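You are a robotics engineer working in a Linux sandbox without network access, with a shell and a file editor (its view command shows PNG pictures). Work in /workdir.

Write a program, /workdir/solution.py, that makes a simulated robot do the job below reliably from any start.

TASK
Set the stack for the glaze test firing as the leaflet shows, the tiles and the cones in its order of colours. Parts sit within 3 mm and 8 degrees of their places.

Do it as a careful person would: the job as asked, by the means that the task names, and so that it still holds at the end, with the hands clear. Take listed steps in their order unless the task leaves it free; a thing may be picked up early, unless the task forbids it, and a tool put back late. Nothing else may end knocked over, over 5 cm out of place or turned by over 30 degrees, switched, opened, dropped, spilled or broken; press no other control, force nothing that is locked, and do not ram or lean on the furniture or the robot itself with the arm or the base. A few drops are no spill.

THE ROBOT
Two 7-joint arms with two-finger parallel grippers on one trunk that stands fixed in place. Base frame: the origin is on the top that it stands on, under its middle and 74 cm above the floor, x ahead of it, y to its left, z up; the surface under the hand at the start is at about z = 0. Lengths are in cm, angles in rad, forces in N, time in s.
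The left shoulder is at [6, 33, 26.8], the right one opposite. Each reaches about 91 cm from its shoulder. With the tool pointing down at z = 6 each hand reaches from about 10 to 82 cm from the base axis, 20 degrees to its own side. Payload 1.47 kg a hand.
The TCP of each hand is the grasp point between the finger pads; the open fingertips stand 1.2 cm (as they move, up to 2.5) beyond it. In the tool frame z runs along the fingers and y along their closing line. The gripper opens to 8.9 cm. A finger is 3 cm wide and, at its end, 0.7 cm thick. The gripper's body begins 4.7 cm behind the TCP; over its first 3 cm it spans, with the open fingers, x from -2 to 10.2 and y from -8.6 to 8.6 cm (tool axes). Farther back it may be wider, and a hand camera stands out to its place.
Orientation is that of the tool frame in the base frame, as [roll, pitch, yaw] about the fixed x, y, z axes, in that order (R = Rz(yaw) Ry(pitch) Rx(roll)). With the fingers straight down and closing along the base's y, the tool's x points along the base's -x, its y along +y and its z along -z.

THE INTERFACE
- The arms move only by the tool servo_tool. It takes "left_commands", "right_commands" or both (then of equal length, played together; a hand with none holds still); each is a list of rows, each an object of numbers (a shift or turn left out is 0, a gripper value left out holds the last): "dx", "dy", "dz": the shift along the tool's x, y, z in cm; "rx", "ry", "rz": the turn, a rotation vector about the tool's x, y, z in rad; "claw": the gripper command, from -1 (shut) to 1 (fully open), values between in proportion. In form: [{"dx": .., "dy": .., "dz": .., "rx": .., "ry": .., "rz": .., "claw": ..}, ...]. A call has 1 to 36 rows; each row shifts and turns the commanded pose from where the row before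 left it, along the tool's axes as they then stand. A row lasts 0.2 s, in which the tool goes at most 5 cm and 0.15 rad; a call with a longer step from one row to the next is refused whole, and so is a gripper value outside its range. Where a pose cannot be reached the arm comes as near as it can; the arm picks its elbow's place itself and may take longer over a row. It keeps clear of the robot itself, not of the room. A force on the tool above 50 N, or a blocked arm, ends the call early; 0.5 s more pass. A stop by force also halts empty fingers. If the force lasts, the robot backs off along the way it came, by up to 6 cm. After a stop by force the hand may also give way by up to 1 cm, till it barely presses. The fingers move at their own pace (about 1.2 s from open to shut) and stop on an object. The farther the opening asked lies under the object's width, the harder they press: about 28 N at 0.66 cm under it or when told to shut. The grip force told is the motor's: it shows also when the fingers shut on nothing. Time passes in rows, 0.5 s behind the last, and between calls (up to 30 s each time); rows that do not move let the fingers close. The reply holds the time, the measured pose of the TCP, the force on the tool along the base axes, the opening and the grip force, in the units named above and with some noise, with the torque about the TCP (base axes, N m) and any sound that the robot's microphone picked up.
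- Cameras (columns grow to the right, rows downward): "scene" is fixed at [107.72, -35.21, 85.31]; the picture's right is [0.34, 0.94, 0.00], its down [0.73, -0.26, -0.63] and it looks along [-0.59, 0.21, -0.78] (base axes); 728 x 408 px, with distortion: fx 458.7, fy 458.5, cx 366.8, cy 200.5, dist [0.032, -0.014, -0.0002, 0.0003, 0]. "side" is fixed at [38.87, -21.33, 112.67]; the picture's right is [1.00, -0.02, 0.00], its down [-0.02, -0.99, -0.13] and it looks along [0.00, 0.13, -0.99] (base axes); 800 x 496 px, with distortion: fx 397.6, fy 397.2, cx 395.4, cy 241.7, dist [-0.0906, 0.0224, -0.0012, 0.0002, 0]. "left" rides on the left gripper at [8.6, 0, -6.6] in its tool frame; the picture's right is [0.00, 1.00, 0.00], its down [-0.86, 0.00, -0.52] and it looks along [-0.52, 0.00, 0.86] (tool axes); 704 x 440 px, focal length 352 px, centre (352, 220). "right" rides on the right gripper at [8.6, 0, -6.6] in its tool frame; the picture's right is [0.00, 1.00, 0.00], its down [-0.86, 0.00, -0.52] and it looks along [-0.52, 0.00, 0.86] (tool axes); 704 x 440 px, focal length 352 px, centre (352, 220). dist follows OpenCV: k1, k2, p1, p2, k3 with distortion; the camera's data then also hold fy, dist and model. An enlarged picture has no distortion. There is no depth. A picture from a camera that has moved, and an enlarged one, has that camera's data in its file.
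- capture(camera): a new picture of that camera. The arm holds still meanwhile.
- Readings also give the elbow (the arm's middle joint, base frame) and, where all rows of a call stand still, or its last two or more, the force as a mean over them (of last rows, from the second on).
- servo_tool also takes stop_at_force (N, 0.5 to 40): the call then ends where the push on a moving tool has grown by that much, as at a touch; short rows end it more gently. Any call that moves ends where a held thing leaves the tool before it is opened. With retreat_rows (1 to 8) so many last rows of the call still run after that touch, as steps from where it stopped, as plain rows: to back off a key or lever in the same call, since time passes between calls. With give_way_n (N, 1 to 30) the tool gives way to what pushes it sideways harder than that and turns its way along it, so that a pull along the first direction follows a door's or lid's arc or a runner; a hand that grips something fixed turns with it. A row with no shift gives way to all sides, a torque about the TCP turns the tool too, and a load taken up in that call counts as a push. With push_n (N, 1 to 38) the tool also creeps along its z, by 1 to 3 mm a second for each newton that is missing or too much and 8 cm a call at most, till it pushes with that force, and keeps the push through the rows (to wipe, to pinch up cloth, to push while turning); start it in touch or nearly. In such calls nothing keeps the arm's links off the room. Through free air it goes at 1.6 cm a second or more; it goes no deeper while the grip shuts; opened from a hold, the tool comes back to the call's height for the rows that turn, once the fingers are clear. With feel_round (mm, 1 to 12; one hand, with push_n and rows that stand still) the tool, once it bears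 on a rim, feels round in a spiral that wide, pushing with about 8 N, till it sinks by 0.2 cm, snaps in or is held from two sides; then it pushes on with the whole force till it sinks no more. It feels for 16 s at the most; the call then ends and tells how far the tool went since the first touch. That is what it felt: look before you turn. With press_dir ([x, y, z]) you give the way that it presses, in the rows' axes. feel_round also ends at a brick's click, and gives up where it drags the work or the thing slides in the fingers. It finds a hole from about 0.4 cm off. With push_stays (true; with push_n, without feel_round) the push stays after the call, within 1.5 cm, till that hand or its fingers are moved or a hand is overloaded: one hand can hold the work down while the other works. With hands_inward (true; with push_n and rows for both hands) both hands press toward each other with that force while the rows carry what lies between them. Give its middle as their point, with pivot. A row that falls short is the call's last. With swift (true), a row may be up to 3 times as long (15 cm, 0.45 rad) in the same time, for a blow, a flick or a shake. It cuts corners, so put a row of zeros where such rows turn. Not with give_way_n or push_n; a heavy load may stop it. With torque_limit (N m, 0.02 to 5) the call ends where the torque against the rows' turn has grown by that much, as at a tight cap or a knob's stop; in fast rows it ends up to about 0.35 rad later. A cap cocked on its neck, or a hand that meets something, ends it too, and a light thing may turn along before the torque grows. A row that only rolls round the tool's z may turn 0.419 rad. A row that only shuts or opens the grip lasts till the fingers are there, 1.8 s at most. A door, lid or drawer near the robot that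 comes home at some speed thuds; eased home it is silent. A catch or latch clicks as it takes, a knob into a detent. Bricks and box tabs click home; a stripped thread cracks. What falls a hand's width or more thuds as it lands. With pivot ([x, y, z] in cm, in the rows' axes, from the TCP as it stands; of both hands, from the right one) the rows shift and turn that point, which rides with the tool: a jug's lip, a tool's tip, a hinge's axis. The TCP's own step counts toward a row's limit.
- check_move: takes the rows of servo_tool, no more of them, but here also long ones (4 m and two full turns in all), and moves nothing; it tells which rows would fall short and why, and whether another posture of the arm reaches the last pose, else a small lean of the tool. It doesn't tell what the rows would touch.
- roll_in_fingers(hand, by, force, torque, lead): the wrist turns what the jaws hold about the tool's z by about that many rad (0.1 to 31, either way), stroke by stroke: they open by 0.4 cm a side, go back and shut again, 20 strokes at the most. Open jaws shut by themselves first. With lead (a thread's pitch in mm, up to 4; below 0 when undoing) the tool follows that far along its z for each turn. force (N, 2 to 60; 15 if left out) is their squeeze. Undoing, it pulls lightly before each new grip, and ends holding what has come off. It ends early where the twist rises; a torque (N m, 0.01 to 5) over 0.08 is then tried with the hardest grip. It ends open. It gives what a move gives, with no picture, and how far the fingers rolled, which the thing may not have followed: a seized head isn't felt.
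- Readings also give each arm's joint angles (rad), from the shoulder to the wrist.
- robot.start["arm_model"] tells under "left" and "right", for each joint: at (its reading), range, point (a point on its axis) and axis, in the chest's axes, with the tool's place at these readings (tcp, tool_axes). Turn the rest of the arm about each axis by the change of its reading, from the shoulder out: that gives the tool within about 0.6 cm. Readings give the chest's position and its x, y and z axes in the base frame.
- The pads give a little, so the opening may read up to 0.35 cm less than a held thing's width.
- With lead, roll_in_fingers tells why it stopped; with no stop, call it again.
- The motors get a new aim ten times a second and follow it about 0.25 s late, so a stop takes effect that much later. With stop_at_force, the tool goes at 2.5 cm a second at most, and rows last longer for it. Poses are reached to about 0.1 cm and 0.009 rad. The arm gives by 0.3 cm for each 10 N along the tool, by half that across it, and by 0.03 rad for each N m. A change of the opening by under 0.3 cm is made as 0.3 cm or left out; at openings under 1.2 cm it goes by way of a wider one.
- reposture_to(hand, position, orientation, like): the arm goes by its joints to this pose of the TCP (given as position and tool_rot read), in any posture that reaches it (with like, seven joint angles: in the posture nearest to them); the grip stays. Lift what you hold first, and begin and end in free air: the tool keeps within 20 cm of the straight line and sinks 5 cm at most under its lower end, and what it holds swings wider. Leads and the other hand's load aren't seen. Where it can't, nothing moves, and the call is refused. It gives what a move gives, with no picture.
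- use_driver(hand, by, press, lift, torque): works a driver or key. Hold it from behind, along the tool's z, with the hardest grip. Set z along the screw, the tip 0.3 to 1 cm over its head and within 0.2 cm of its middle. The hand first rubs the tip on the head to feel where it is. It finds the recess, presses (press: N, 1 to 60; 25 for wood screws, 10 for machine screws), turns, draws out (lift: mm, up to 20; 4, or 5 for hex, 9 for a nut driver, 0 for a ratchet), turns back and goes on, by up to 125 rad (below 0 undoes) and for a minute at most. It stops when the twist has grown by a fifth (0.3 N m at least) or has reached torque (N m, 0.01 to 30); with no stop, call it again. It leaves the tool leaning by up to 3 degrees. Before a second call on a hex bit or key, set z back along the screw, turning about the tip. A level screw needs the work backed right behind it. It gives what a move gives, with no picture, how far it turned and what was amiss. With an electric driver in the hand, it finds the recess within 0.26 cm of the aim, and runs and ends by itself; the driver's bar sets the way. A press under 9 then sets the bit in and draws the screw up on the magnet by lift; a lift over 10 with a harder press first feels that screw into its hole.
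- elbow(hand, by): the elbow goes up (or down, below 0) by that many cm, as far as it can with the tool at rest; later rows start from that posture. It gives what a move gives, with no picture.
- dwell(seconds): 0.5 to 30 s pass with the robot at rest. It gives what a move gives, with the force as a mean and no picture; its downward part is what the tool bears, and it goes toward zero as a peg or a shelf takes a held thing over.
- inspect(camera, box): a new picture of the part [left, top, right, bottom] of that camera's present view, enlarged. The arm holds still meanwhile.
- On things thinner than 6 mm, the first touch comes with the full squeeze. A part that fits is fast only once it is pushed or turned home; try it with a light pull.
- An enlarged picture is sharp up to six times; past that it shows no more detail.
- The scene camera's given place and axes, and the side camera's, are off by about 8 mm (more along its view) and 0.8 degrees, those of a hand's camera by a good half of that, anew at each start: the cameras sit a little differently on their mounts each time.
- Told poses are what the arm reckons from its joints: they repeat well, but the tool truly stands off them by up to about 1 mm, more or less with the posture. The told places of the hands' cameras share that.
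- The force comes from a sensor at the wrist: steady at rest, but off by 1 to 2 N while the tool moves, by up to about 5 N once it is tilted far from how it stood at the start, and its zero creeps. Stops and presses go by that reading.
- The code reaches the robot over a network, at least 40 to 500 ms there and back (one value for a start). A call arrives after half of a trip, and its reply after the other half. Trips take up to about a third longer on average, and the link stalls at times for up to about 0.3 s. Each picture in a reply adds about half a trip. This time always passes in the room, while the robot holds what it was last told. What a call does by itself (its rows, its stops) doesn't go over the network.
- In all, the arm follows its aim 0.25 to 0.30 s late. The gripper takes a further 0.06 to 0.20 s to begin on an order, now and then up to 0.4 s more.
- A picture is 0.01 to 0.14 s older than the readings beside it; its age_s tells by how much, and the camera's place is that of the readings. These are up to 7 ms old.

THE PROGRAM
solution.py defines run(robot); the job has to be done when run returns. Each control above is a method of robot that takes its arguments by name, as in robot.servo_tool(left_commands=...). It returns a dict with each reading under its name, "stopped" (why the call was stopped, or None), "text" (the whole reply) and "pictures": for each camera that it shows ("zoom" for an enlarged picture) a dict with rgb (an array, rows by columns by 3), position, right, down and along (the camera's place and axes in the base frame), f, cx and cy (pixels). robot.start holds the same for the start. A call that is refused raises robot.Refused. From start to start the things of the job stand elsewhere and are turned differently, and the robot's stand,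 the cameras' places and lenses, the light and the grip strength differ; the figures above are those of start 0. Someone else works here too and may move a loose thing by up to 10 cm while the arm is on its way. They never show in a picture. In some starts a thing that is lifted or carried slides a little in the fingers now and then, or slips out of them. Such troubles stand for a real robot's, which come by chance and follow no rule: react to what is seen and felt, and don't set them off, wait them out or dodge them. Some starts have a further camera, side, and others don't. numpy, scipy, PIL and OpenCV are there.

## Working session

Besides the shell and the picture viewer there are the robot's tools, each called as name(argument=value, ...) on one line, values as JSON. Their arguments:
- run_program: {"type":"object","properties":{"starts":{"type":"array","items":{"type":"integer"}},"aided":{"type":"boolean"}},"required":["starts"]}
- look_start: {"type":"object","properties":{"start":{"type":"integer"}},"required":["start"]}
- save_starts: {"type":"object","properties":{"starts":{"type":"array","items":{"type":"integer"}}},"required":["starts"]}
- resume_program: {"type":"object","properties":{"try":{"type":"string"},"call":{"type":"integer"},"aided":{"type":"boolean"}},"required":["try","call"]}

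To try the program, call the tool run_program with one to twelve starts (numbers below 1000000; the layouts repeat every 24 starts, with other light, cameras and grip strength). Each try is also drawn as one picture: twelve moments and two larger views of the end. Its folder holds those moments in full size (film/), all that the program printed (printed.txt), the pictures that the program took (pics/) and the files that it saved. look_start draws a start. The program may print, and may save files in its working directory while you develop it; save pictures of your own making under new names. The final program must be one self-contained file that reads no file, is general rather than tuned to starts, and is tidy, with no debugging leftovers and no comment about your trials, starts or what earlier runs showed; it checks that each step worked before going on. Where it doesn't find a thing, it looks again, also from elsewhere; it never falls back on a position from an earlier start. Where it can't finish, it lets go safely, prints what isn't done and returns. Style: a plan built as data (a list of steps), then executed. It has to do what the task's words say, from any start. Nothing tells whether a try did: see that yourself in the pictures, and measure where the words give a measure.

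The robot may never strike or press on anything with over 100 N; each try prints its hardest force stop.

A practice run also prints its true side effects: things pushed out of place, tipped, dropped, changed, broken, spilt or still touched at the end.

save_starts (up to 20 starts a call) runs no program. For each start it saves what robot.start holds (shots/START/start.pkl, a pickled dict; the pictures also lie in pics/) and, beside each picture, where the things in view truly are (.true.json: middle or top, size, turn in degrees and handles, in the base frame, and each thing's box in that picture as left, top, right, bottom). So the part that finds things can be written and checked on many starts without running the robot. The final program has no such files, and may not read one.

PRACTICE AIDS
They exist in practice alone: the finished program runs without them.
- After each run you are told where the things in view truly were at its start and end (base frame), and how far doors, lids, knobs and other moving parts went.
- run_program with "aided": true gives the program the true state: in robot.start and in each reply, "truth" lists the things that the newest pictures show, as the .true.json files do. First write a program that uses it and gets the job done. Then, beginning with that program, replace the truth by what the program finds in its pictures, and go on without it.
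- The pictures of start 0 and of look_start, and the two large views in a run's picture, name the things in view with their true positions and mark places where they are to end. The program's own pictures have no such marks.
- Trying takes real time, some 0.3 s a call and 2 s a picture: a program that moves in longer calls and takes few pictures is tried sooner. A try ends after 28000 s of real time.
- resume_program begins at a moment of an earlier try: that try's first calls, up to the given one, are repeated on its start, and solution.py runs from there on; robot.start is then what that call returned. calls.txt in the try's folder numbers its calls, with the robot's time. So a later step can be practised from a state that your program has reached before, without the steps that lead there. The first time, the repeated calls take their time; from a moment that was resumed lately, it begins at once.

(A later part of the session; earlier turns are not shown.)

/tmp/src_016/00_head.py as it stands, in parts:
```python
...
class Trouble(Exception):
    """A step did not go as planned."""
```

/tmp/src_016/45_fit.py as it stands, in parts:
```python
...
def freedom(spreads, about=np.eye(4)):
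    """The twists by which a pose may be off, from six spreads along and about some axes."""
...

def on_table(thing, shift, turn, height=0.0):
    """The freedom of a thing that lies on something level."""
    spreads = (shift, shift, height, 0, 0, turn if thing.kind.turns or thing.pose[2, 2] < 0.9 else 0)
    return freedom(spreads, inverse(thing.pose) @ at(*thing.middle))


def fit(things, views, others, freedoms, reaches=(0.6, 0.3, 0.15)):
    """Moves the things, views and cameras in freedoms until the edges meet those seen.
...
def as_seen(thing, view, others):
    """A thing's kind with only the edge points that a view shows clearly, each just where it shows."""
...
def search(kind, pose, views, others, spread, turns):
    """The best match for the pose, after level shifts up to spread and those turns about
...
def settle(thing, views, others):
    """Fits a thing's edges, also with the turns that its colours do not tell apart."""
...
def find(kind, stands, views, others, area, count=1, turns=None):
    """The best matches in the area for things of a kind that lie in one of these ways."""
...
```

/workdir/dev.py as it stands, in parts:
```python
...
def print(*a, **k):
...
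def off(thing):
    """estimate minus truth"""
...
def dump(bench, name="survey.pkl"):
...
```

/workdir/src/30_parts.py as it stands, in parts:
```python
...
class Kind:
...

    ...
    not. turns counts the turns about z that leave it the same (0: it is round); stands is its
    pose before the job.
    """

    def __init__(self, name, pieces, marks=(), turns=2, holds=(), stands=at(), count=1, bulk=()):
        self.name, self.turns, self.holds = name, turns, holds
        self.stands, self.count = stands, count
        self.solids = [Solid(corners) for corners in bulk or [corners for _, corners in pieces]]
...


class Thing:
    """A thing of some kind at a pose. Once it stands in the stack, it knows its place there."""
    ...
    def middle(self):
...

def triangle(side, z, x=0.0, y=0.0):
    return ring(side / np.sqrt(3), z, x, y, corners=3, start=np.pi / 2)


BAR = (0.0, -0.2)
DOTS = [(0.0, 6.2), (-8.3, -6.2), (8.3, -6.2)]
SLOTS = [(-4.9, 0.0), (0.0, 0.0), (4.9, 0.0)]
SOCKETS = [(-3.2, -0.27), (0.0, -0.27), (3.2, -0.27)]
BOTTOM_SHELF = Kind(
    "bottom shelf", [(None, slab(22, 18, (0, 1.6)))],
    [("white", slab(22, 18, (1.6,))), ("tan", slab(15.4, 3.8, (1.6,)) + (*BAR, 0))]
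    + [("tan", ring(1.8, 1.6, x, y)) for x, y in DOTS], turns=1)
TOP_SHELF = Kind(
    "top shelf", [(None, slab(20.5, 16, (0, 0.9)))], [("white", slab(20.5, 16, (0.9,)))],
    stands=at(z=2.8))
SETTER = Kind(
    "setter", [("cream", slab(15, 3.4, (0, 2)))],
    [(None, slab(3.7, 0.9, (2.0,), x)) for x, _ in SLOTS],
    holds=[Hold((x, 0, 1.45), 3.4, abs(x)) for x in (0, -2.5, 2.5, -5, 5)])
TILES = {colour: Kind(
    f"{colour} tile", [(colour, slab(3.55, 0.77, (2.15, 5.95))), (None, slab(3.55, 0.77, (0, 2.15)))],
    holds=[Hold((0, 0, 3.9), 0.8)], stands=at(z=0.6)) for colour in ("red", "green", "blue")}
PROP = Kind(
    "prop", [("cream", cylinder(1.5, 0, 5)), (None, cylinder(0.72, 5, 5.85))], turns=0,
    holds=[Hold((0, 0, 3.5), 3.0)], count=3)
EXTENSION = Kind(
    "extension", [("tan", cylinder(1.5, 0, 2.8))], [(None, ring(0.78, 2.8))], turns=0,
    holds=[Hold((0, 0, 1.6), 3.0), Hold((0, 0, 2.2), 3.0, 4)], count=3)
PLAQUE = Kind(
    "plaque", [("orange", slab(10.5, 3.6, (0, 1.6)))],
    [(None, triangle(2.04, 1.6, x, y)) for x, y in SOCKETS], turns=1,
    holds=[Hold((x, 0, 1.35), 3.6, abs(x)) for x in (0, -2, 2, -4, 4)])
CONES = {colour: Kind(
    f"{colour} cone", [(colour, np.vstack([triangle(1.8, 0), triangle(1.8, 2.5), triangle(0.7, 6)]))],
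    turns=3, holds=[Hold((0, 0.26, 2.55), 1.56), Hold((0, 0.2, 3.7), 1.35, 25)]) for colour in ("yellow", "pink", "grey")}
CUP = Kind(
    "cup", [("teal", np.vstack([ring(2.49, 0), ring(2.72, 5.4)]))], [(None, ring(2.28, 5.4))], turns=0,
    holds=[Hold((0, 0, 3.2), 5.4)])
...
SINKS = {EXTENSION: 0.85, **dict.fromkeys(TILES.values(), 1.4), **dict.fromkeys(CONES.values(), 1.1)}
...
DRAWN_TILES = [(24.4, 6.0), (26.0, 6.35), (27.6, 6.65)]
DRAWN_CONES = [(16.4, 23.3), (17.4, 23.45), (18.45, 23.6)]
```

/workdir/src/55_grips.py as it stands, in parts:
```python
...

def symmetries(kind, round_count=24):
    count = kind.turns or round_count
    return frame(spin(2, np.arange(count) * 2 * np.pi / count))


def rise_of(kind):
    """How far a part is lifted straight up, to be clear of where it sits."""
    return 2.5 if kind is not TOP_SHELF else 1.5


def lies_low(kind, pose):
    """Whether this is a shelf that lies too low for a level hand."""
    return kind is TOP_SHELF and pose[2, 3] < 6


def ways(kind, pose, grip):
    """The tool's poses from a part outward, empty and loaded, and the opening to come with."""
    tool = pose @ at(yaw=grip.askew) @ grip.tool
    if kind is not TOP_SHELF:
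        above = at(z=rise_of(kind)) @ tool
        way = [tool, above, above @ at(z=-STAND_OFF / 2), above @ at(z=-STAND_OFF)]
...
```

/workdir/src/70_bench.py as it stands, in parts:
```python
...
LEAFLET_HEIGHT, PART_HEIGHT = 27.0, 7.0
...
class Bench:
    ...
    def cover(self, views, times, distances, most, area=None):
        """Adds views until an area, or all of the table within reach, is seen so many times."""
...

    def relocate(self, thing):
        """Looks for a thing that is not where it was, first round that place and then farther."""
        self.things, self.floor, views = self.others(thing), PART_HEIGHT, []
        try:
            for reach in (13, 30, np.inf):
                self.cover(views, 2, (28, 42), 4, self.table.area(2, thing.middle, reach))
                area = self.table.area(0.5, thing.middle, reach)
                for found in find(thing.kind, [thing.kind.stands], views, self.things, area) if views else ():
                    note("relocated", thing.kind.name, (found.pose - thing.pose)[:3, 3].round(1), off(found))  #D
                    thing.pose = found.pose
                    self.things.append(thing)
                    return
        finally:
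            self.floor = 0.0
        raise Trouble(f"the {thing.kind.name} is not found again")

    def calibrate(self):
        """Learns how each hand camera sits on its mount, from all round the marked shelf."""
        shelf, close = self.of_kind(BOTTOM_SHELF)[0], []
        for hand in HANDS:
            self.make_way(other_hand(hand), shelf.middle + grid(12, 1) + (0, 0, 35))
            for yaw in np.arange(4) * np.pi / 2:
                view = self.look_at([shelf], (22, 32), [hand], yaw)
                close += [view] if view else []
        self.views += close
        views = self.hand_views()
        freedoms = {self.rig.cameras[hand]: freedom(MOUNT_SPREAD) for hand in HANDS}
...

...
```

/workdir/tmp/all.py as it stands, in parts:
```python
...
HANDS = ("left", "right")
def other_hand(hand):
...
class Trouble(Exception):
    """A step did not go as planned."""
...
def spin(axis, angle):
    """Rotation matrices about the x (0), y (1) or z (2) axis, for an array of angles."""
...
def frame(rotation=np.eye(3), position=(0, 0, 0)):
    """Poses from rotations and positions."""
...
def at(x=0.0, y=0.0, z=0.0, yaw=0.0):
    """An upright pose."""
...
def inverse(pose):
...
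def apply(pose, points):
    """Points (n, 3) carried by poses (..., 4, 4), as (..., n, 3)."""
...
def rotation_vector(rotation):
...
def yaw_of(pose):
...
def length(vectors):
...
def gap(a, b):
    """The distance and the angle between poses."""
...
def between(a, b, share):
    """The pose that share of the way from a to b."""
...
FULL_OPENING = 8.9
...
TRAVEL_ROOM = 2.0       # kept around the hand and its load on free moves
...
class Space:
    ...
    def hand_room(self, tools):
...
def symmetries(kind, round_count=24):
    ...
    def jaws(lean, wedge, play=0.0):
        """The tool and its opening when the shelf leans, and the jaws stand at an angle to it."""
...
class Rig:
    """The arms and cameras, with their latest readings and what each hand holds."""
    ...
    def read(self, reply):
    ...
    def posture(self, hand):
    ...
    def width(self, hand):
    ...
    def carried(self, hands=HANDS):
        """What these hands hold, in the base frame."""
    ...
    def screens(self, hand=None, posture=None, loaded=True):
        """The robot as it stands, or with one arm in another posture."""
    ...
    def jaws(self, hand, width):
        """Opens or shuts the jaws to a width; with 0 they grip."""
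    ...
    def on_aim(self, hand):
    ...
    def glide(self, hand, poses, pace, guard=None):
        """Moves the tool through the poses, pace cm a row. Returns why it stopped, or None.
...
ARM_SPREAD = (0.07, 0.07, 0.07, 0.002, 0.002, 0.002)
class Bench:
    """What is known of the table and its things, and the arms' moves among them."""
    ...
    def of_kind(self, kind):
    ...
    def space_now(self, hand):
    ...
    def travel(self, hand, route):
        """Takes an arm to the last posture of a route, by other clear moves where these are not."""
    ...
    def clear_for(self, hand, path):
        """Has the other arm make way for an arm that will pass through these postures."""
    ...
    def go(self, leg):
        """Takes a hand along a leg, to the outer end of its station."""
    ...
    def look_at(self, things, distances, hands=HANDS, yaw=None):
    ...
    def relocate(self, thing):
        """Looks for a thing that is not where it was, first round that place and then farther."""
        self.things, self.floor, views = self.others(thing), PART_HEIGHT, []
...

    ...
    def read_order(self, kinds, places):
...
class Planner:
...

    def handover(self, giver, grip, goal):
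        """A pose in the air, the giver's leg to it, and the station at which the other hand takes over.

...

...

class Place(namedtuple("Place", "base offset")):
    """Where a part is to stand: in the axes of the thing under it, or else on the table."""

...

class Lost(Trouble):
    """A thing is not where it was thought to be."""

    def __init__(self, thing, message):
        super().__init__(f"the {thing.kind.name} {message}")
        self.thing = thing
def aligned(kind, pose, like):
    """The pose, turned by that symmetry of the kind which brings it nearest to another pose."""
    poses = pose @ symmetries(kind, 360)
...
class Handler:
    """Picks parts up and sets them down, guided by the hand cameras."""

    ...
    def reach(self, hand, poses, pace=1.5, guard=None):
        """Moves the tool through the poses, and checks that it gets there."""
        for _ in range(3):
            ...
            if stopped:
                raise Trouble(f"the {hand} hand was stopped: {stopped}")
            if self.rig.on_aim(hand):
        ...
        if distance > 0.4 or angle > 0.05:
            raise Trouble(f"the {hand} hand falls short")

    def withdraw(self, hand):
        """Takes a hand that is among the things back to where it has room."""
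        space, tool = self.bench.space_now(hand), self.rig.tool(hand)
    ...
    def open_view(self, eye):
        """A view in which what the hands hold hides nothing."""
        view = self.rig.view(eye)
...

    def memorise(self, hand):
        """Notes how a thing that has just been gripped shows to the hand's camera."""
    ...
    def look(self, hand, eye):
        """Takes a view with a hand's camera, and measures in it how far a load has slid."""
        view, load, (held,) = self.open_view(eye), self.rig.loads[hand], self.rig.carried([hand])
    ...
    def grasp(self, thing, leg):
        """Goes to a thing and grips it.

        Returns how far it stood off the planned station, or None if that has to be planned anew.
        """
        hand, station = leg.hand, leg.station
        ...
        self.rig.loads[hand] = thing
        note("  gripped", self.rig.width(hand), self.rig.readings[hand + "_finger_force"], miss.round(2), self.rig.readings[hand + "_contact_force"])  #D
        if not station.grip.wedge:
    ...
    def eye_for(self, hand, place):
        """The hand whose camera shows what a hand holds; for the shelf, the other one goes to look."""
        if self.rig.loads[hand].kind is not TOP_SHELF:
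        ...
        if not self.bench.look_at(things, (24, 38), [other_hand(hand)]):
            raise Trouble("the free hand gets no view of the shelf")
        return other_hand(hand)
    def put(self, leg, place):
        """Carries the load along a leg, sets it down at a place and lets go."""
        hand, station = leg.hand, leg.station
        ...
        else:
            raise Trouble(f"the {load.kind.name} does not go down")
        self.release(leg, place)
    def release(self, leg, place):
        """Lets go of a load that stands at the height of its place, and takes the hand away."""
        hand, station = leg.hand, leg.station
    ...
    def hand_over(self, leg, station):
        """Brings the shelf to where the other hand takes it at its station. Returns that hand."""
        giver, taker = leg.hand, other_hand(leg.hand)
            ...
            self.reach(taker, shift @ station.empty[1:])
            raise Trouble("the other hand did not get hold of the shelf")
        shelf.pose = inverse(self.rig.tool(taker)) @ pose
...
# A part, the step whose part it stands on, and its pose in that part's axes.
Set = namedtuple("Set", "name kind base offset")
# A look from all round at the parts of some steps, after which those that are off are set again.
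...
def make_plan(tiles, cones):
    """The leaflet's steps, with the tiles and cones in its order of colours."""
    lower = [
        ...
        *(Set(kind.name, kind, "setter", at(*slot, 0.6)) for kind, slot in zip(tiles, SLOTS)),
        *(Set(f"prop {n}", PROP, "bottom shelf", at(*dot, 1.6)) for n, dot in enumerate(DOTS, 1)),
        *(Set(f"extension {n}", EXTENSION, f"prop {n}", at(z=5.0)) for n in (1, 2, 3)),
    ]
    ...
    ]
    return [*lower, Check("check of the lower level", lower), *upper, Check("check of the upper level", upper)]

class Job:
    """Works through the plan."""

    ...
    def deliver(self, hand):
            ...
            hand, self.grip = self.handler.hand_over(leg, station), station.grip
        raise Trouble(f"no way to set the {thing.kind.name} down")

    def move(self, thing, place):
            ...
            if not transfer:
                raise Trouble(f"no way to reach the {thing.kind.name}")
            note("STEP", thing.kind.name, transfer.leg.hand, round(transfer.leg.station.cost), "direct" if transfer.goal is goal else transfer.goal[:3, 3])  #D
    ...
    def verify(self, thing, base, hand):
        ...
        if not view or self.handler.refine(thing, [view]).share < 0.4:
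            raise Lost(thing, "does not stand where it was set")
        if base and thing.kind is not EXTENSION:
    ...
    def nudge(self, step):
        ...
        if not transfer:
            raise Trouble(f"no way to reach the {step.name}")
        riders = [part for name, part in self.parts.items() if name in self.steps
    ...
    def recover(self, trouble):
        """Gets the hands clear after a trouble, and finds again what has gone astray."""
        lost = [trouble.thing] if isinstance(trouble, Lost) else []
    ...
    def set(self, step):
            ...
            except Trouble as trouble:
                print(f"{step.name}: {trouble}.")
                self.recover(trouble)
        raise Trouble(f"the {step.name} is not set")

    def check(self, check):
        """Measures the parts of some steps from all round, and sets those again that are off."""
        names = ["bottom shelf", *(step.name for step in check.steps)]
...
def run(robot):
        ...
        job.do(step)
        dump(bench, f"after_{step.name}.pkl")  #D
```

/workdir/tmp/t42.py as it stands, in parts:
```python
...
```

```bash
cd /workdir && cat > src/80_handler.py <<'E'
# ------------------------------------------------------------- picking up and setting down

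TOUCH = 4.0             # N; a guarded move ends at this force
HOVER = 1.0             # the last look is taken this far above where a part first touches
EMPTY_JAWS = 0.3        # jaws that stand closer than this hold nothing
# Where a part that sits on a rim is tried next: along the camera's view, and across it.
HOPS = [(0, 0), (0.2, 0), (-0.2, 0), (0.1, 0.2), (-0.1, -0.2), (0.4, 0), (-0.4, 0), (-0.1, 0.2), (0.1, -0.2)]


class Place(namedtuple("Place", "base offset")):
    """Where a part is to stand: in the axes of the thing under it, or else on the table."""

    @property
    def pose(self):
        return self.base.pose @ self.offset if self.base else self.offset


class Lost(Trouble):
    """A thing is not where it was thought to be."""

    def __init__(self, thing, message):
        super().__init__(f"the {thing.kind.name} {message}")
        self.thing = thing


def aligned(kind, pose, like):
    """The pose, turned by that symmetry of the kind which brings it nearest to another pose."""
    poses = pose @ symmetries(kind, 360)
    return poses[gap(poses, like)[1].argmin()]


class Gauge:
    """Measures things from close by: on the table, in the stack and in the fingers."""

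    def __init__(self, bench):
        self.bench, self.rig = bench, bench.rig
        self.looks = {}     # how the thing in each hand last showed to that hand's camera

    def track(self, thing, views):
        """Measures a loose thing again; if it fits badly, also looks round about."""
        others = self.bench.others(thing)
        turns = [0] if stands_round(thing) or thing.kind.turns == 3 else [-0.15, 0, 0.15]
        score, found = search(thing.kind, thing.pose, views, others, 1.5, turns)
        support = settle(found, views, others)
        note("  track", thing.kind.name, round(score, 2), round(support.share, 2), support.count, (found.pose - thing.pose)[:2, 3].round(2), off(found))  #D
        if support.share < 0.6 or gap(found.pose, thing.pose)[0] > 0.8:
            area = self.bench.table.area(0.5, thing.middle, 13)
            stand = at(*-thing.middle[:2]) @ thing.pose
            for rival in find(thing.kind, [stand], views, others, area):
                better = settle(rival, views, others)
                note("  rival", round(better.share, 2), better.count, (rival.pose - thing.pose)[:2, 3].round(2), off(rival))  #D
                if better.share > support.share + 0.05:
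                    score, found, support = 1, rival, better
        if score < 0.2 or support.share < 0.4:
            raise Lost(thing, "is not where it was")
        thing.pose = aligned(thing.kind, found.pose, thing.pose)

    def refit(self, thing, views):
        """The support for a thing that is known to a few millimetres, and the change in its pose."""
        results, others = [], self.bench.others(thing)
        for shift in (0, -0.25, 0.25) if thing.kind in (SETTER, PLAQUE) else (0,):
            trial = Thing(thing.kind, thing.pose @ at(shift))
            support = fit([trial], views, others, {trial: on_table(trial, 0.2, 0.05)}, (0.4, 0.2, 0.15))[trial]
            results.append((support.share - 0.04 * abs(shift), support, trial.pose))
        _, support, pose = max(results, key=lambda result: result[0])
        note("  refit", thing.kind.name, round(support.share, 2), support.count, (pose - thing.pose)[:2, 3].round(2), off(Thing(thing.kind, pose)))  #D
        return support, pose @ inverse(thing.pose) if support.share > 0.3 else np.eye(4)

    def anchor(self, thing, views):
        """Moves the whole stack to where these views show the shelf that a thing is on.

        That takes up the error of the arm's reckoning, so that it cancels between two things.
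        """
        while thing.kind not in (BOTTOM_SHELF, TOP_SHELF):
            thing = thing.place.base
        support, change = self.refit(thing, views)
        self.bench.shift(self.bench.of_kind(BOTTOM_SHELF)[0], change)
        return support

    def measure(self, thing, views):
        """Measures a thing after all that is under it, down to its shelf. Returns its support."""
        if thing.kind in (BOTTOM_SHELF, TOP_SHELF):
            return self.anchor(thing, views)
        if thing.place:
            self.measure(thing.place.base, views)
        support, change = self.refit(thing, views)
        self.bench.shift(thing, change)
        return support

    def look_round(self, things, sides):
        """Measures things against each other in views from so many sides. Returns their supports."""
        yaws = yaw_of(things[0].pose) + np.pi / 4 + np.arange(sides) * 2 * np.pi / sides
        views = list(filter(None, (self.bench.look_at(things, (24, 36), yaw=yaw) for yaw in yaws)))
        if not views:
            raise Trouble("no hand gets a view of the stack")
        self.anchor(things[0], views)
        freedoms = {view: freedom(ARM_SPREAD) for view in views}
        freedoms.update({thing: on_table(thing, 0.2, 0.05) for thing in things})
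        rest = [rider for rider in self.bench.riders(things[0]) if rider not in things]
        offsets = [inverse(rider.place.base.pose) @ rider.pose for rider in rest]
        supports = fit(things, views, self.bench.things, freedoms, (0.4, 0.3, 0.15, 0.15))
        for rider, offset in zip(rest, offsets):
            rider.pose = rider.place.base.pose @ offset
        note("  round", len(views), [(t.kind.name[:3], round(s.share, 2), s.count) for t, s in supports.items()])  #D
        return supports

    def open_view(self, eye):
        """A view in which what the hands hold hides nothing."""
        view = self.rig.view(eye)
        view.screens = self.rig.screens(loaded=False)
        return view

    def memorise(self, hand, view, along):
        """Notes how a load shows to its hand's camera. It may be off that far along the jaws."""
        load, (seen,) = self.rig.loads[hand], self.rig.carried([hand])
        level = inverse(load.pose) @ self.plumb(hand)
        spreads = freedom((along, 0.15, 0.02, 0.01, 0, 0.02), level)
        support = fit([seen], [view], self.bench.things, {seen: spreads}, (0.3, 0.15, 0.15))[seen]
        d = inverse(self.rig.tool(hand)) @ seen.pose @ inverse(load.pose)  #D
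        note("  memorise", round(support.share, 2), support.count, d[:3, 3].round(2), rotation_vector(d[:3, :3]).round(3), off(seen))  #D
        load.pose = inverse(self.rig.tool(hand)) @ seen.pose
        self.looks[hand] = as_seen(seen, view, self.bench.things)

    def plumb(self, hand):
        """The tool's axes, turned about the jaws' line until z points down."""
        tool = self.rig.tool(hand)
        return frame(spin(1, -np.arctan2(tool[2, 0], -tool[2, 2])))

    def look(self, hand, eye, afresh=False):
        """Takes a view with a hand's camera, and measures in it how far a load has slid."""
        view, load, (held,) = self.open_view(eye), self.rig.loads[hand], self.rig.carried([hand])
        own, tool, plumb = eye == hand, self.rig.tool(hand), self.plumb(hand)
        spreads = (0.1, 0.05, 0.8, 0.01, 0.02, 0.02) if own else (1, 0.05, 1, 0.01, 0.1, 0.02)
        sliding = freedom(spreads, inverse(load.pose) @ plumb)
        trials = [(0, 0 * sliding, (0.15,))] * own
        trials += [(drop, sliding, (0.8, 0.5, 0.3, 0.15, 0.15)) for drop in (0, 0.6, 1.2)]
        results = []
        for drop, spread, reaches in trials:
            seen = Thing(self.looks[hand] if own else load.kind, tool @ plumb @ at(z=drop) @ inverse(plumb) @ load.pose)
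            share, count = fit([seen], [view], self.bench.things, {seen: spread}, reaches)[seen]
            results.append((share + (0.015 + 1.5 / (count + 5)) * (not spread.any()), seen.pose))
        share, held.pose = max(results, key=lambda result: result[0])
        d = inverse(tool) @ held.pose @ inverse(load.pose)  #D
        note("  in hand", [round(r[0], 2) for r in results], d[:3, 3].round(2), rotation_vector(d[:3, :3]).round(3), off(held))  #D
        load.pose = inverse(tool) @ held.pose
        if own and afresh:
            self.memorise(hand, view, 0.08)
        view.screens = self.rig.screens()
        return view


class Handler:
    """Picks parts up and sets them down, guided by the hand cameras."""

    def __init__(self, bench):
        self.bench, self.rig, self.gauge = bench, bench.rig, Gauge(bench)

    def reach(self, hand, poses, pace=1.5, guard=None):
        """Moves the tool through the poses, and checks that it gets there."""
        for _ in range(3):
            stopped = self.rig.glide(hand, poses, pace, guard)
            if stopped:
                raise Trouble(f"the {hand} hand was stopped: {stopped}")
            if self.rig.on_aim(hand):
                return
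            poses = poses[-1:]
        distance, angle = gap(self.rig.tool(hand), poses[-1])
        if distance > 0.4 or angle > 0.05:
            raise Trouble(f"the {hand} hand falls short")

    def withdraw(self, hand):
        """Takes a hand that is among the things back to where it has room."""
        space, tool = self.bench.space_now(hand), self.rig.tool(hand)
        if space.hand_room(tool[None])[0] < TRAVEL_ROOM - 0.5:
            ways = np.array([[at(z=up * n) @ tool @ at(z=-back * n) for n in range(1, 7)]
                             for up, back in ((1.3, 0), (0, 1.3), (0.9, 0.9))])
            self.rig.glide(hand, max(ways, key=lambda way: space.hand_room(way).sum()), 1.0)

    def check_hold(self, hand):
        load = self.rig.loads[hand]
        if self.rig.width(hand) < EMPTY_JAWS:
            self.let_go(hand, FULL_OPENING / 2)
            raise Lost(load, "has slipped out of the fingers")

    def grasp(self, thing, leg):
        """Goes to a thing and grips it.

        Returns how far it stood off the planned station, or None if that has to be planned anew.
        """
        hand, station, planned = leg.hand, leg.station, thing.pose
        self.rig.jaws(hand, station.opening)
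        self.bench.go(leg)
        for poses, pace, guard in ((station.empty[-2:0:-1], 1.5, None), (station.empty[:1], 0.3, TOUCH + 2)):
            if not thing.place:
                self.gauge.track(thing, [self.rig.view(hand)])
            elif thing.kind is not TOP_SHELF:
                self.gauge.anchor(thing, [self.rig.view(hand)])
            shift = thing.pose @ inverse(planned)
            distance, angle = gap(thing.pose, planned)
            room = self.bench.space_now(hand).hand_room(shift @ station.empty).min()
            if distance > 1.5 or angle > 0.2 or room < -0.05:
                note("  replan", distance, angle, room)  #D
                self.reach(hand, [station.empty[-1]])
                return None
            self.reach(hand, shift @ poses, pace, guard)
        miss = (inverse(self.rig.tool(hand)) @ shift @ station.empty[0])[:3, 3]
        self.rig.jaws(hand, 0)
        note("  gripped", self.rig.width(hand), self.rig.readings[hand + "_finger_force"], miss.round(2), self.rig.readings[hand + "_contact_force"])  #D
        if not -0.45 < self.rig.width(hand) - station.grip.width < (4 if station.grip.wedge else 0.3):
            self.rig.jaws(hand, station.opening)
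            self.reach(hand, shift @ station.empty[1:])
            raise Lost(thing, "is not gripped as planned")
        self.bench.things.remove(thing)
        thing.pose, thing.place = at(miss[0], 0, miss[2]) @ inverse(station.grip.tool), None
        self.rig.loads[hand] = thing
        if thing.kind is not TOP_SHELF:
            self.gauge.memorise(hand, self.gauge.open_view(hand), 0.2 if station.grip.askew else 0.02)
        return shift

    def pick(self, thing, leg):
        """Goes to a thing, grips it and lifts it, unless that has to be planned anew."""
        shift = self.grasp(thing, leg)
        if shift is not None:
            self.reach(leg.hand, shift @ leg.station.loaded[1:], 0.8)
            self.check_hold(leg.hand)

    def nudge(self, thing, leg, place):
        """Grips a thing that stands nearly at its place and shifts it there, with what stands on it."""
        riders = {rider: inverse(thing.pose) @ rider.pose for rider in self.bench.riders(thing)}
        if self.grasp(thing, leg) is None:
            return
        tool = self.rig.tool(leg.hand)
        pose = tool @ thing.pose
        goal = at(*place.pose[:2, 3], pose[2, 3], yaw_of(aligned(thing.kind, place.pose, pose))) @ inverse(
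            at(*pose[:3, 3], yaw_of(pose))) @ tool
        if thing.kind is TOP_SHELF:
            self.rig.glide(leg.hand, [at(z=HOVER) @ tool, at(z=HOVER) @ goal], 0.2)
        self.rig.glide(leg.hand, [at(z=0.05) @ goal], 0.1, 2 * TOUCH)
        self.release(leg, place)
        for rider, offset in riders.items():
            rider.pose = thing.pose @ offset

    def eye_for(self, hand, base):
        """The hand whose camera shows what a hand holds; for the shelf, the other one goes to look."""
        if self.rig.loads[hand].kind is not TOP_SHELF:
            return hand
        if not self.bench.look_at(self.rig.carried([hand]) + [base] * bool(base), (24, 38), [other_hand(hand)]):
            raise Trouble("the free hand gets no view of the shelf")
        return other_hand(hand)

    def put(self, leg, place):
        """Carries the load along a leg, sets it down at a place and lets go."""
        hand, station = leg.hand, leg.station
        load, views = self.rig.loads[hand], []
        planned, sink = station.loaded[0] @ load.pose, SINKS.get(load.kind, 0) * bool(place.base)

        def target(height):
            return at(z=height) @ aligned(load.kind, place.pose, planned) @ inverse(load.pose)

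        self.bench.go(leg)
        self.check_hold(hand)
        eye = self.eye_for(hand, place.base)
        for n in range(4):
            views.append(self.gauge.look(hand, eye, afresh=not n))
            if place.base and doubtful(self.gauge.measure(place.base, views)):
                raise Lost(place.base, "is not where it was")
            way = [] if n else list(target(0) @ inverse(station.loaded[0]) @ station.loaded[-2:0:-1])
            miss = (target(0) @ load.pose - self.rig.tool(hand) @ load.pose)[:2, 3]
            note("  hover", n, miss.round(2))  #D
            if n and length(miss) < 0.15:
                break
            if self.rig.glide(hand, way + [target(sink + HOVER)], 1.0, 2 * TOUCH):
                self.reach(hand, [at(z=HOVER) @ self.rig.tool(hand)])
            self.check_hold(hand)
        if eye != hand:
            self.bench.clear_for(hand, [station.posture, station.empty_posture])
        across = at(yaw=np.arctan2(-target(0)[0, 1], target(0)[1, 1]))
        for hop in HOPS if sink else HOPS[:1]:
            aside = at(*across[:2, :2] @ hop)
            stopped = self.rig.glide(hand, [aside @ target(sink + 0.4), aside @ target(-0.35)], 0.12, TOUCH)
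            high = (self.rig.tool(hand) @ load.pose - place.pose)[2, 3]
            note("  down", hop, round(high, 2), bool(stopped), self.rig.readings[hand + "_contact_force"])  #D
            self.check_hold(hand)
            if high < 0.5:
                break
            self.reach(hand, [aside @ target(max(sink, high) + 0.4)], 0.3)
        else:
            raise Trouble(f"the {load.kind.name} does not go down")
        if sink and place.base.kind is not PROP:
            self.drag_back(hand, place)
        self.release(leg, place)

    def drag_back(self, hand, place):
        """Draws a light base that has given way back to its own place, by the part set into it."""
        for _ in range(3):
            self.gauge.measure(place.base, [self.rig.view(hand)])
            miss = (place.base.place.pose @ place.offset - place.pose)[:2, 3]
            note("  drag", miss.round(2))  #D
            if length(miss) < 0.11 or self.rig.glide(hand, [at(*miss) @ self.rig.tool(hand)], 0.1, 2 * TOUCH):
                return
            self.bench.shift(place.base, at(*miss / 2))

    def release(self, leg, place):
        """Lets go of a load that stands at the height of its place, and takes the hand away."""
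        hand, station = leg.hand, leg.station
        load = self.rig.loads[hand]
        self.let_go(hand, station.opening)
        pose = aligned(load.kind, load.pose, place.pose)
        load.pose, load.place = at(*pose[:2, 3], place.pose[2, 3], yaw_of(pose)), place if place.base else None
        self.reach(hand, self.rig.tool(hand) @ inverse(station.empty[0]) @ station.empty[1:], 1.0)

    def let_go(self, hand, opening):
        load = self.rig.loads[hand]
        load.pose = self.rig.tool(hand) @ load.pose
        self.rig.loads[hand] = None
        self.bench.things.append(load)
        self.rig.jaws(hand, opening)

    def hand_over(self, leg, station):
        """Brings the shelf to where the other hand takes it at its station."""
        giver, taker = leg.hand, other_hand(leg.hand)
        shelf = self.rig.loads[giver]
        self.bench.go(leg)
        self.reach(giver, leg.station.loaded[-2::-1])
        self.check_hold(giver)
        self.gauge.look(giver, self.eye_for(giver, None))
        planned = station.loaded[0] @ inverse(station.grip.tool)
        pose = aligned(TOP_SHELF, self.rig.tool(giver) @ shelf.pose, planned)
        shift = pose @ inverse(planned)
        self.rig.jaws(taker, station.opening + 1)
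        self.bench.travel(taker, [station.empty_posture])
        self.reach(taker, shift @ station.empty[-2:0:-1])
        self.reach(taker, [shift @ station.empty[0]], 0.4, TOUCH + 2)
        self.rig.jaws(taker, 0)
        note("  both", self.rig.width(taker), self.rig.readings[taker + "_contact_force"])  #D
        if abs(self.rig.width(taker) - station.grip.width) > 0.4:
            self.rig.jaws(taker, station.opening + 1)
            self.reach(taker, shift @ station.empty[1:])
            raise Trouble("the other hand did not get hold of the shelf")
        shelf.pose = inverse(self.rig.tool(taker)) @ pose
        self.rig.loads[giver], self.rig.loads[taker] = None, shelf
        self.rig.jaws(giver, station.opening + 1)
        self.reach(giver, self.rig.tool(giver) @ inverse(leg.station.empty[0]) @ leg.station.empty[1:])


def doubtful(support):
    """Whether enough of a thing's edges are in view to tell that they are not where they should be."""
    return support.count > 30 and support.share < 0.3


E
cat > src/99_run.py <<'E'
# ------------------------------------------------------------------------------- the job

# A part, the step whose part it stands on, and its pose in that part's axes.
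Set = namedtuple("Set", "name kind base offset")
# A look from some sides at the parts of some steps, after which those that are off are set again.
Check = namedtuple("Check", "name steps sides")
NEAR_ENOUGH = 0.16      # a part that is farther off than this is corrected
ALLOWED = 0.27          # and after some corrections, or in a slot, it may be this far off


def make_plan(tiles, cones):
    """The leaflet's steps, with the tiles and cones in its order of colours."""
    setter = [Set("setter", SETTER, "bottom shelf", at(*BAR, 1.6)),
              *(Set(kind.name, kind, "setter", at(*slot, 0.6)) for kind, slot in zip(tiles, SLOTS))]
    props = [*(Set(f"prop {n}", PROP, "bottom shelf", at(*dot, 1.6)) for n, dot in enumerate(DOTS, 1)),
             *(Set(f"extension {n}", EXTENSION, f"prop {n}", at(z=5.0)) for n in (1, 2, 3))]
    shelf = Set("top shelf", TOP_SHELF, "bottom shelf", at(z=9.4))
    plaque = [Set("plaque", PLAQUE, "top shelf", at(-2.0, -3.6, 0.9)),
              *(Set(kind.name, kind, "plaque", at(*socket, 0.5)) for kind, socket in zip(cones, SOCKETS))]
    cup = Set("cup", CUP, "top shelf", at(2.0, 3.0, 0.9))
    return [*setter, Check("check of the setter", setter, 3),
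            *props, Check("check of the lower level", setter + props, 4),
            shelf, *plaque, Check("check of the plaque", plaque, 3),
            cup, Check("check of the upper level", [shelf, *plaque, cup], 4)]


class Job:
    """Works through the plan."""

    def __init__(self, bench, plan):
        self.bench, self.rig, self.handler = bench, bench.rig, Handler(bench)
        self.steps = {step.name: step for step in plan if isinstance(step, Set)}
        self.shelf = bench.of_kind(BOTTOM_SHELF)[0]
        self.parts, self.offsets = {"bottom shelf": self.shelf}, {"bottom shelf": np.eye(4)}
        for name, step in self.steps.items():
            self.offsets[name] = self.offsets[step.base] @ step.offset
            loose = [thing for thing in bench.of_kind(step.kind) if thing not in self.parts.values()]
            self.parts[name] = min(loose, key=lambda thing: length(thing.middle - self.goal(step)[:3, 3]))
        # The leg that a hand is on, the grip on the load, and the load's place (None: the table).
        self.leg = self.grip = self.destination = None

    def goal(self, step):
        """The pose of a step's part in a perfect stack."""
        return self.shelf.pose @ self.offsets[step.name]

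    def place(self, step):
        """The place of a step's part; on the top shelf it makes up for half of that shelf's error."""
        base = self.parts[step.base]
        share = 0.5 if base.kind is TOP_SHELF else 0
        return Place(base, between(step.offset, inverse(base.pose) @ self.goal(step), share))

    def miss(self, step):
        """How far a step's part is off its place, with a turn counted by what it does at the ends."""
        thing = self.parts[step.name]
        if not thing.place:
            return np.inf
        distance, angle = gap(aligned(step.kind, self.place(step).pose, thing.pose), thing.pose)
        return np.hypot(distance, angle * (1.5 if step.kind in SINKS else 5))

    def fetch(self, thing, place, transfer):
        """Gets a thing into a hand, for a transfer toward a place."""
        direct = place and np.allclose(transfer.goal, place.pose)
        self.leg, self.grip = transfer.leg, transfer.leg.station.grip._replace(askew=0)
        self.destination = place if direct else Place(None, transfer.goal)
        note("STEP", thing.kind.name, self.leg.hand, round(self.leg.station.cost), "direct" if direct else transfer.goal[:3, 3])  #D
        self.handler.pick(thing, transfer.leg)

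    def park(self, thing, keep_off):
        """Takes up a loose part to stand it elsewhere on the table."""
        transfer = Planner(self.bench, thing).parking([*keep_off, self.shelf.middle])
        if not transfer:
            raise Trouble(f"no way to move the {thing.kind.name} aside")
        self.fetch(thing, None, transfer)

    def in_the_way(self, thing, goal):
        """The loose part without which a hand could bring a thing to its goal."""
        loose = [part for part in self.parts.values() if not part.place and part not in (thing, self.shelf)]
        loose.sort(key=lambda part: length(part.middle - [thing.middle, goal[:3, 3]]).min())
        for count, part in enumerate(loose[:4], 1):
            if Planner(self.bench, thing, self.bench.others(thing, *loose[:count])).transfer(goal):
                return part
        raise Trouble(f"no way to reach the {thing.kind.name}")

    def shut_in(self, step):
        """A later part that no hand could take any more once this step is done, or None."""
        things = self.bench.others(self.parts[step.name])
        then = [*things, Thing(step.kind, self.goal(step))]
        for part in self.parts.values():
            if part in things and not part.place and part is not self.shelf and length(part.middle - then[-1].middle) < 35:
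                if (not Planner(self.bench, part, [thing for thing in then if thing is not part]).reachable()
                        and Planner(self.bench, part).reachable()):
                    return part
        return None

    def take(self, step):
        """Takes up a step's part, or first a part that has to make room for it."""
        thing, place = self.parts[step.name], self.place(step)
        later = self.shut_in(step)
        transfer = not later and Planner(self.bench, thing).transfer(place.pose)
        if transfer:
            self.fetch(thing, place, transfer)
        else:
            self.park(later or self.in_the_way(thing, place.pose), [thing.middle])

    def deliver(self, hand):
        """Sets a load down at its destination or else on the table; the shelf may change hands."""
        thing = self.rig.loads[hand]
        planner, places = Planner(self.bench, thing), [self.destination] * bool(self.destination)
        if thing.kind is not TOP_SHELF:
            places += [Place(None, pose) for pose in planner.parking_places([self.shelf.middle])]
        for place in places:
            self.leg = planner.delivery(hand, self.grip, place.pose, self.rig.posture(hand))
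            if self.leg:
                note(" put", hand, round(self.leg.station.cost), len(self.leg.route), "" if place.base else "table")  #D
                self.handler.put(self.leg, place)
                return self.verify(thing, hand)
        if thing.kind is not TOP_SHELF or not places:
            raise Trouble(f"no way to set the {thing.kind.name} down")
        pose, leg, station = planner.handover(hand, self.grip, self.destination.pose)
        note(" handover", pose[:3, 3])  #D
        self.handler.hand_over(leg, station)
        self.grip = station.grip

    def verify(self, thing, hand):
        """Measures a thing that a hand has just left; if it shows badly, also from elsewhere."""
        gauge = self.handler.gauge
        if thing.kind is not TOP_SHELF and gauge.measure(thing, [self.rig.view(hand)]).share > 0.4:
            return
        if gauge.look_round([self.shelf] * bool(thing.place) + [thing], 3)[thing].share < 0.35:
            raise Lost(thing, "does not stand where it was set")

    def nudge(self, step):
        thing = self.parts[step.name]
        transfer = Planner(self.bench, thing).pickup(None)
        if not transfer:
            raise Trouble(f"no way to reach the {step.name}")
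        self.leg = transfer.leg
        note("NUDGE", step.name, self.miss(step).round(2), self.leg.hand, round(self.leg.station.cost))  #D
        self.handler.nudge(thing, self.leg, self.place(step))
        self.verify(thing, self.leg.hand)

    def recover(self, trouble):
        """Gets the hands clear after a trouble, and finds again what has gone astray."""
        if self.leg:
            self.bench.shunned.append((self.leg.hand, self.leg.station.empty[0]))
        self.leg = None
        for hand in HANDS:
            self.handler.withdraw(hand)
        if isinstance(trouble, Lost):
            self.bench.relocate(trouble.thing)

    def set(self, step):
        """Works on a step until its part is seen at its place."""
        thing, nudges, troubles = self.parts[step.name], 0, 0
        for _ in range(24):
            try:
                holder = next((hand for hand in HANDS if self.rig.loads[hand]), None)
                if holder:
                    self.deliver(holder)
                    if thing.place: note("DONE", step.name, [self.miss(step).round(2)])  #D
                elif step.base in self.steps and self.miss(self.steps[step.base]) > ALLOWED:
                    self.set(self.steps[step.base])
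                elif self.miss(step) < (ALLOWED if nudges > 1 or step.kind in SINKS else NEAR_ENOUGH):
                    return
                elif thing.place and step.kind not in SINKS:
                    nudges += 1
                    self.nudge(step)
                    note("DONE", step.name, [self.miss(step).round(2)])  #D
                else:
                    self.take(step)
            except Trouble as trouble:
                print(f"{step.name}: {trouble}.")
                troubles += 1
                if troubles > 7:
                    break
                if troubles % 3 == 0 and thing.kind is not TOP_SHELF:
                    self.destination = None
                self.recover(trouble)
        raise Trouble(f"the {step.name} is not set")

    def check(self, check):
        """Measures the parts of some steps from all round, and sets those again that are off."""
        things = [self.parts[step.name] for step in check.steps]
        under = self.parts[check.steps[0].base]
        supports = self.handler.gauge.look_round([self.shelf, *[under] * (under is not self.shelf), *things], check.sides)
        note("CHECK", [(step.name[:3], self.miss(step).round(2)) for step in check.steps])  #D
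        for thing in things:
            if doubtful(supports[thing]):
                self.bench.relocate(thing)
        for step in check.steps:
            self.set(step)

    def do(self, step):
        if isinstance(step, Check):
            self.check(step)
        else:
            self.set(step)


def run(robot):
    bench = Bench(Rig(robot))
    bench.survey()
    plan = make_plan(bench.read_order(TILES, DRAWN_TILES), bench.read_order(CONES, DRAWN_CONES))
    dump(bench)  #D
    job = Job(bench, plan)
    for step in plan:
        job.do(step)
        dump(bench, f"after_{step.name}.pkl")  #D
E
python - <<'E'
def sub(f,a,b,n=1):
    s=open(f).read(); assert s.count(a)==n,(f,a,s.count(a)); open(f,'w').write(s.replace(a,b))
sub('/workdir/src/45_fit.py','''def on_table(thing, shift, turn, height=0.0):
    """The freedom of a thing that lies on something level."""
    spreads = (shift, shift, height, 0, 0, turn if thing.kind.turns or thing.pose[2, 2] < 0.9 else 0)
''','''def stands_round(thing):
    """Whether a turn about the upright leaves a thing the same."""
    return not thing.kind.turns and abs(thing.pose[2, 2]) > 0.9


def on_table(thing, shift, turn, height=0.0):
    """The freedom of a thing that lies on something level."""
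    spreads = (shift, shift, height, 0, 0, 0 if stands_round(thing) else turn)
''')
E
```

```text
(no output)
```

```bash
cd /workdir && python - <<'E'
def sub(f,a,b,n=1):
    s=open(f).read(); assert s.count(a)==n,(f,a,s.count(a)); open(f,'w').write(s.replace(a,b))
s=open('src/70_bench.py').read()
a=s.index('    def relocate(self, thing):'); b=s.index('    def calibrate(self):')
s=s[:a]+'''    def relocate(self, thing):
        """Looks for a thing that is not where it was, first round that place and then farther."""
        moved = [thing, *self.riders(thing)]
        self.things, self.floor, views = self.others(*moved), PART_HEIGHT, []
        shelves = self.of_kind(BOTTOM_SHELF) + [shelf for shelf in self.of_kind(TOP_SHELF)]
        try:
            for reach in (13, 30, np.inf):
                self.cover(views, 3, (28, 42), 5, self.table.area(2, thing.middle, reach))
                area = self.table.area(0.5, thing.middle, reach)
                stands = [at(*-thing.middle[:2]) @ thing.pose] * bool(thing.place) + resting_poses(thing.kind)
                stands += [at(z=shelf.pose[2, 3] + shelf.kind.height) @ stand for shelf in shelves
                           for stand in resting_poses(thing.kind) if length(shelf.middle - thing.middle) < reach + 15]
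                found = find(thing.kind, stands, views, self.things, area) if views else []
                if found:
                    break
            else:
                raise Trouble(f"the {thing.kind.name} is not found again")
        finally:
            self.things, self.floor = self.things + moved, 0.0
        pose = aligned(thing.kind, found[0].pose, thing.pose)
        note("relocated", thing.kind.name, (pose - thing.pose)[:3, 3].round(1), pose[2, 2].round(1), off(found[0]))  #D
        if not np.allclose(pose[2], thing.pose[2], atol=0.3):
            thing.place = None
        self.shift(thing, pose @ inverse(thing.pose))

'''+s[b:]
s=s.replace("self.of_kind(BOTTOM_SHELF) + [shelf for shelf in self.of_kind(TOP_SHELF)]","self.of_kind(BOTTOM_SHELF) + self.of_kind(TOP_SHELF)")
open('src/70_bench.py','w').write(s)
sub('src/80_handler.py','''def aligned(kind, pose, like):
    """The pose, turned by that symmetry of the kind which brings it nearest to another pose."""
    poses = pose @ symmetries(kind, 360)
    return poses[gap(poses, like)[1].argmin()]


''','')
sub('src/55_grips.py','''def symmetries(kind, round_count=24):
    count = kind.turns or round_count
    return frame(spin(2, np.arange(count) * 2 * np.pi / count))


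''','')
sub('src/30_parts.py','''def triangle(side''','''def symmetries(kind, round_count=24):
    count = kind.turns or round_count
    return frame(spin(2, np.arange(count) * 2 * np.pi / count))


def aligned(kind, pose, like):
    """The pose, turned by that symmetry of the kind which brings it nearest to another pose."""
    poses = pose @ symmetries(kind, 360)
    return poses[gap(poses, like)[1].argmin()]


def resting_poses(kind):
    """The poses in which a thing may stand or lie on something level, over the origin."""
    poses = [kind.stands]
    for turn in frame(spin(0, kind.falls)):
        poses.append(at(0, -(turn[1, :3] @ kind.middle), -apply(turn, kind.corners)[:, 2].min()) @ turn)
    return poses


def triangle(side''')
sub('src/30_parts.py','''    pose before the job.
    """

    def __init__(self, name, pieces, marks=(), turns=2, holds=(), stands=at(), count=1, bulk=()):
        self.name, self.turns, self.holds = name, turns, holds
''','''    pose before the job, and falls are the turns about x with which it may lie after a fall.
    """

    def __init__(self, name, pieces, marks=(), turns=2, holds=(), stands=at(), count=1, bulk=()):
        self.name, self.turns, self.holds = name, turns, holds
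        self.falls = [np.pi / 2] * bool(holds)
''')
sub('src/80_handler.py','''        self.anchor(things[0], views)
''','''        if things[0].kind is BOTTOM_SHELF:
            self.anchor(things[0], views)
''')
sub('src/99_run.py','''                elif self.miss(step) < (ALLOWED if nudges > 1 or step.kind in SINKS else NEAR_ENOUGH):
                    return
''','''                elif self.miss(step) < (ALLOWED if nudges > 1 or self.best_left(thing) else NEAR_ENOUGH):
                    return
''')
sub('src/99_run.py','''    def fetch(self, thing, place, transfer):''','''    def best_left(self, thing):
        """Whether a thing is held in place by the one under it, or is a shelf that bears others."""
        return thing.kind in SINKS or thing.kind is TOP_SHELF and bool(self.bench.riders(thing))

    def fetch(self, thing, place, transfer):''')
sub('src/99_run.py','''        self.leg = transfer.leg
        note("NUDGE"''','''        self.leg, self.grip, self.destination = transfer.leg, transfer.leg.station.grip, self.place(step)
        note("NUDGE"''')
sub('src/99_run.py','self.handler.nudge(thing, self.leg, self.place(step))','self.handler.nudge(thing, self.leg, self.destination)')
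sub('src/99_run.py','''        raise Trouble(f"the {step.name} is not set")''','''        raise Stuck(f"the {step.name} could not be set")''')
sub('src/00_head.py','''    """A step did not go as planned."""
''','''    """A step did not go as planned."""


class Stuck(Exception):
    """A step has failed in spite of all retries."""
''')
E
python build.py && python - <<'E'
import sys; sys.path.insert(0,'/workdir/tmp')
from lib import *
print(resting_poses(BOTTOM_SHELF), resting_poses(PROP)[1], resting_poses(CONES['pink'])[1])
E
```

```text
2512 lines
[array([[ 1., -0.,  0.,  0.],
       [ 0.,  1.,  0.,  0.],
       [ 0.,  0.,  1.,  0.],
       [ 0.,  0.,  0.,  1.]])] [[ 1.     0.     0.     0.   ]
 [ 0.     0.    -1.     2.925]
 [ 0.     1.     0.     1.5  ]
 [ 0.     0.     0.     1.   ]] [[ 1.    0.    0.    0.  ]
 [ 0.    0.   -1.    3.  ]
 [ 0.    1.    0.    0.52]
 [ 0.    0.    0.    1.  ]]
```

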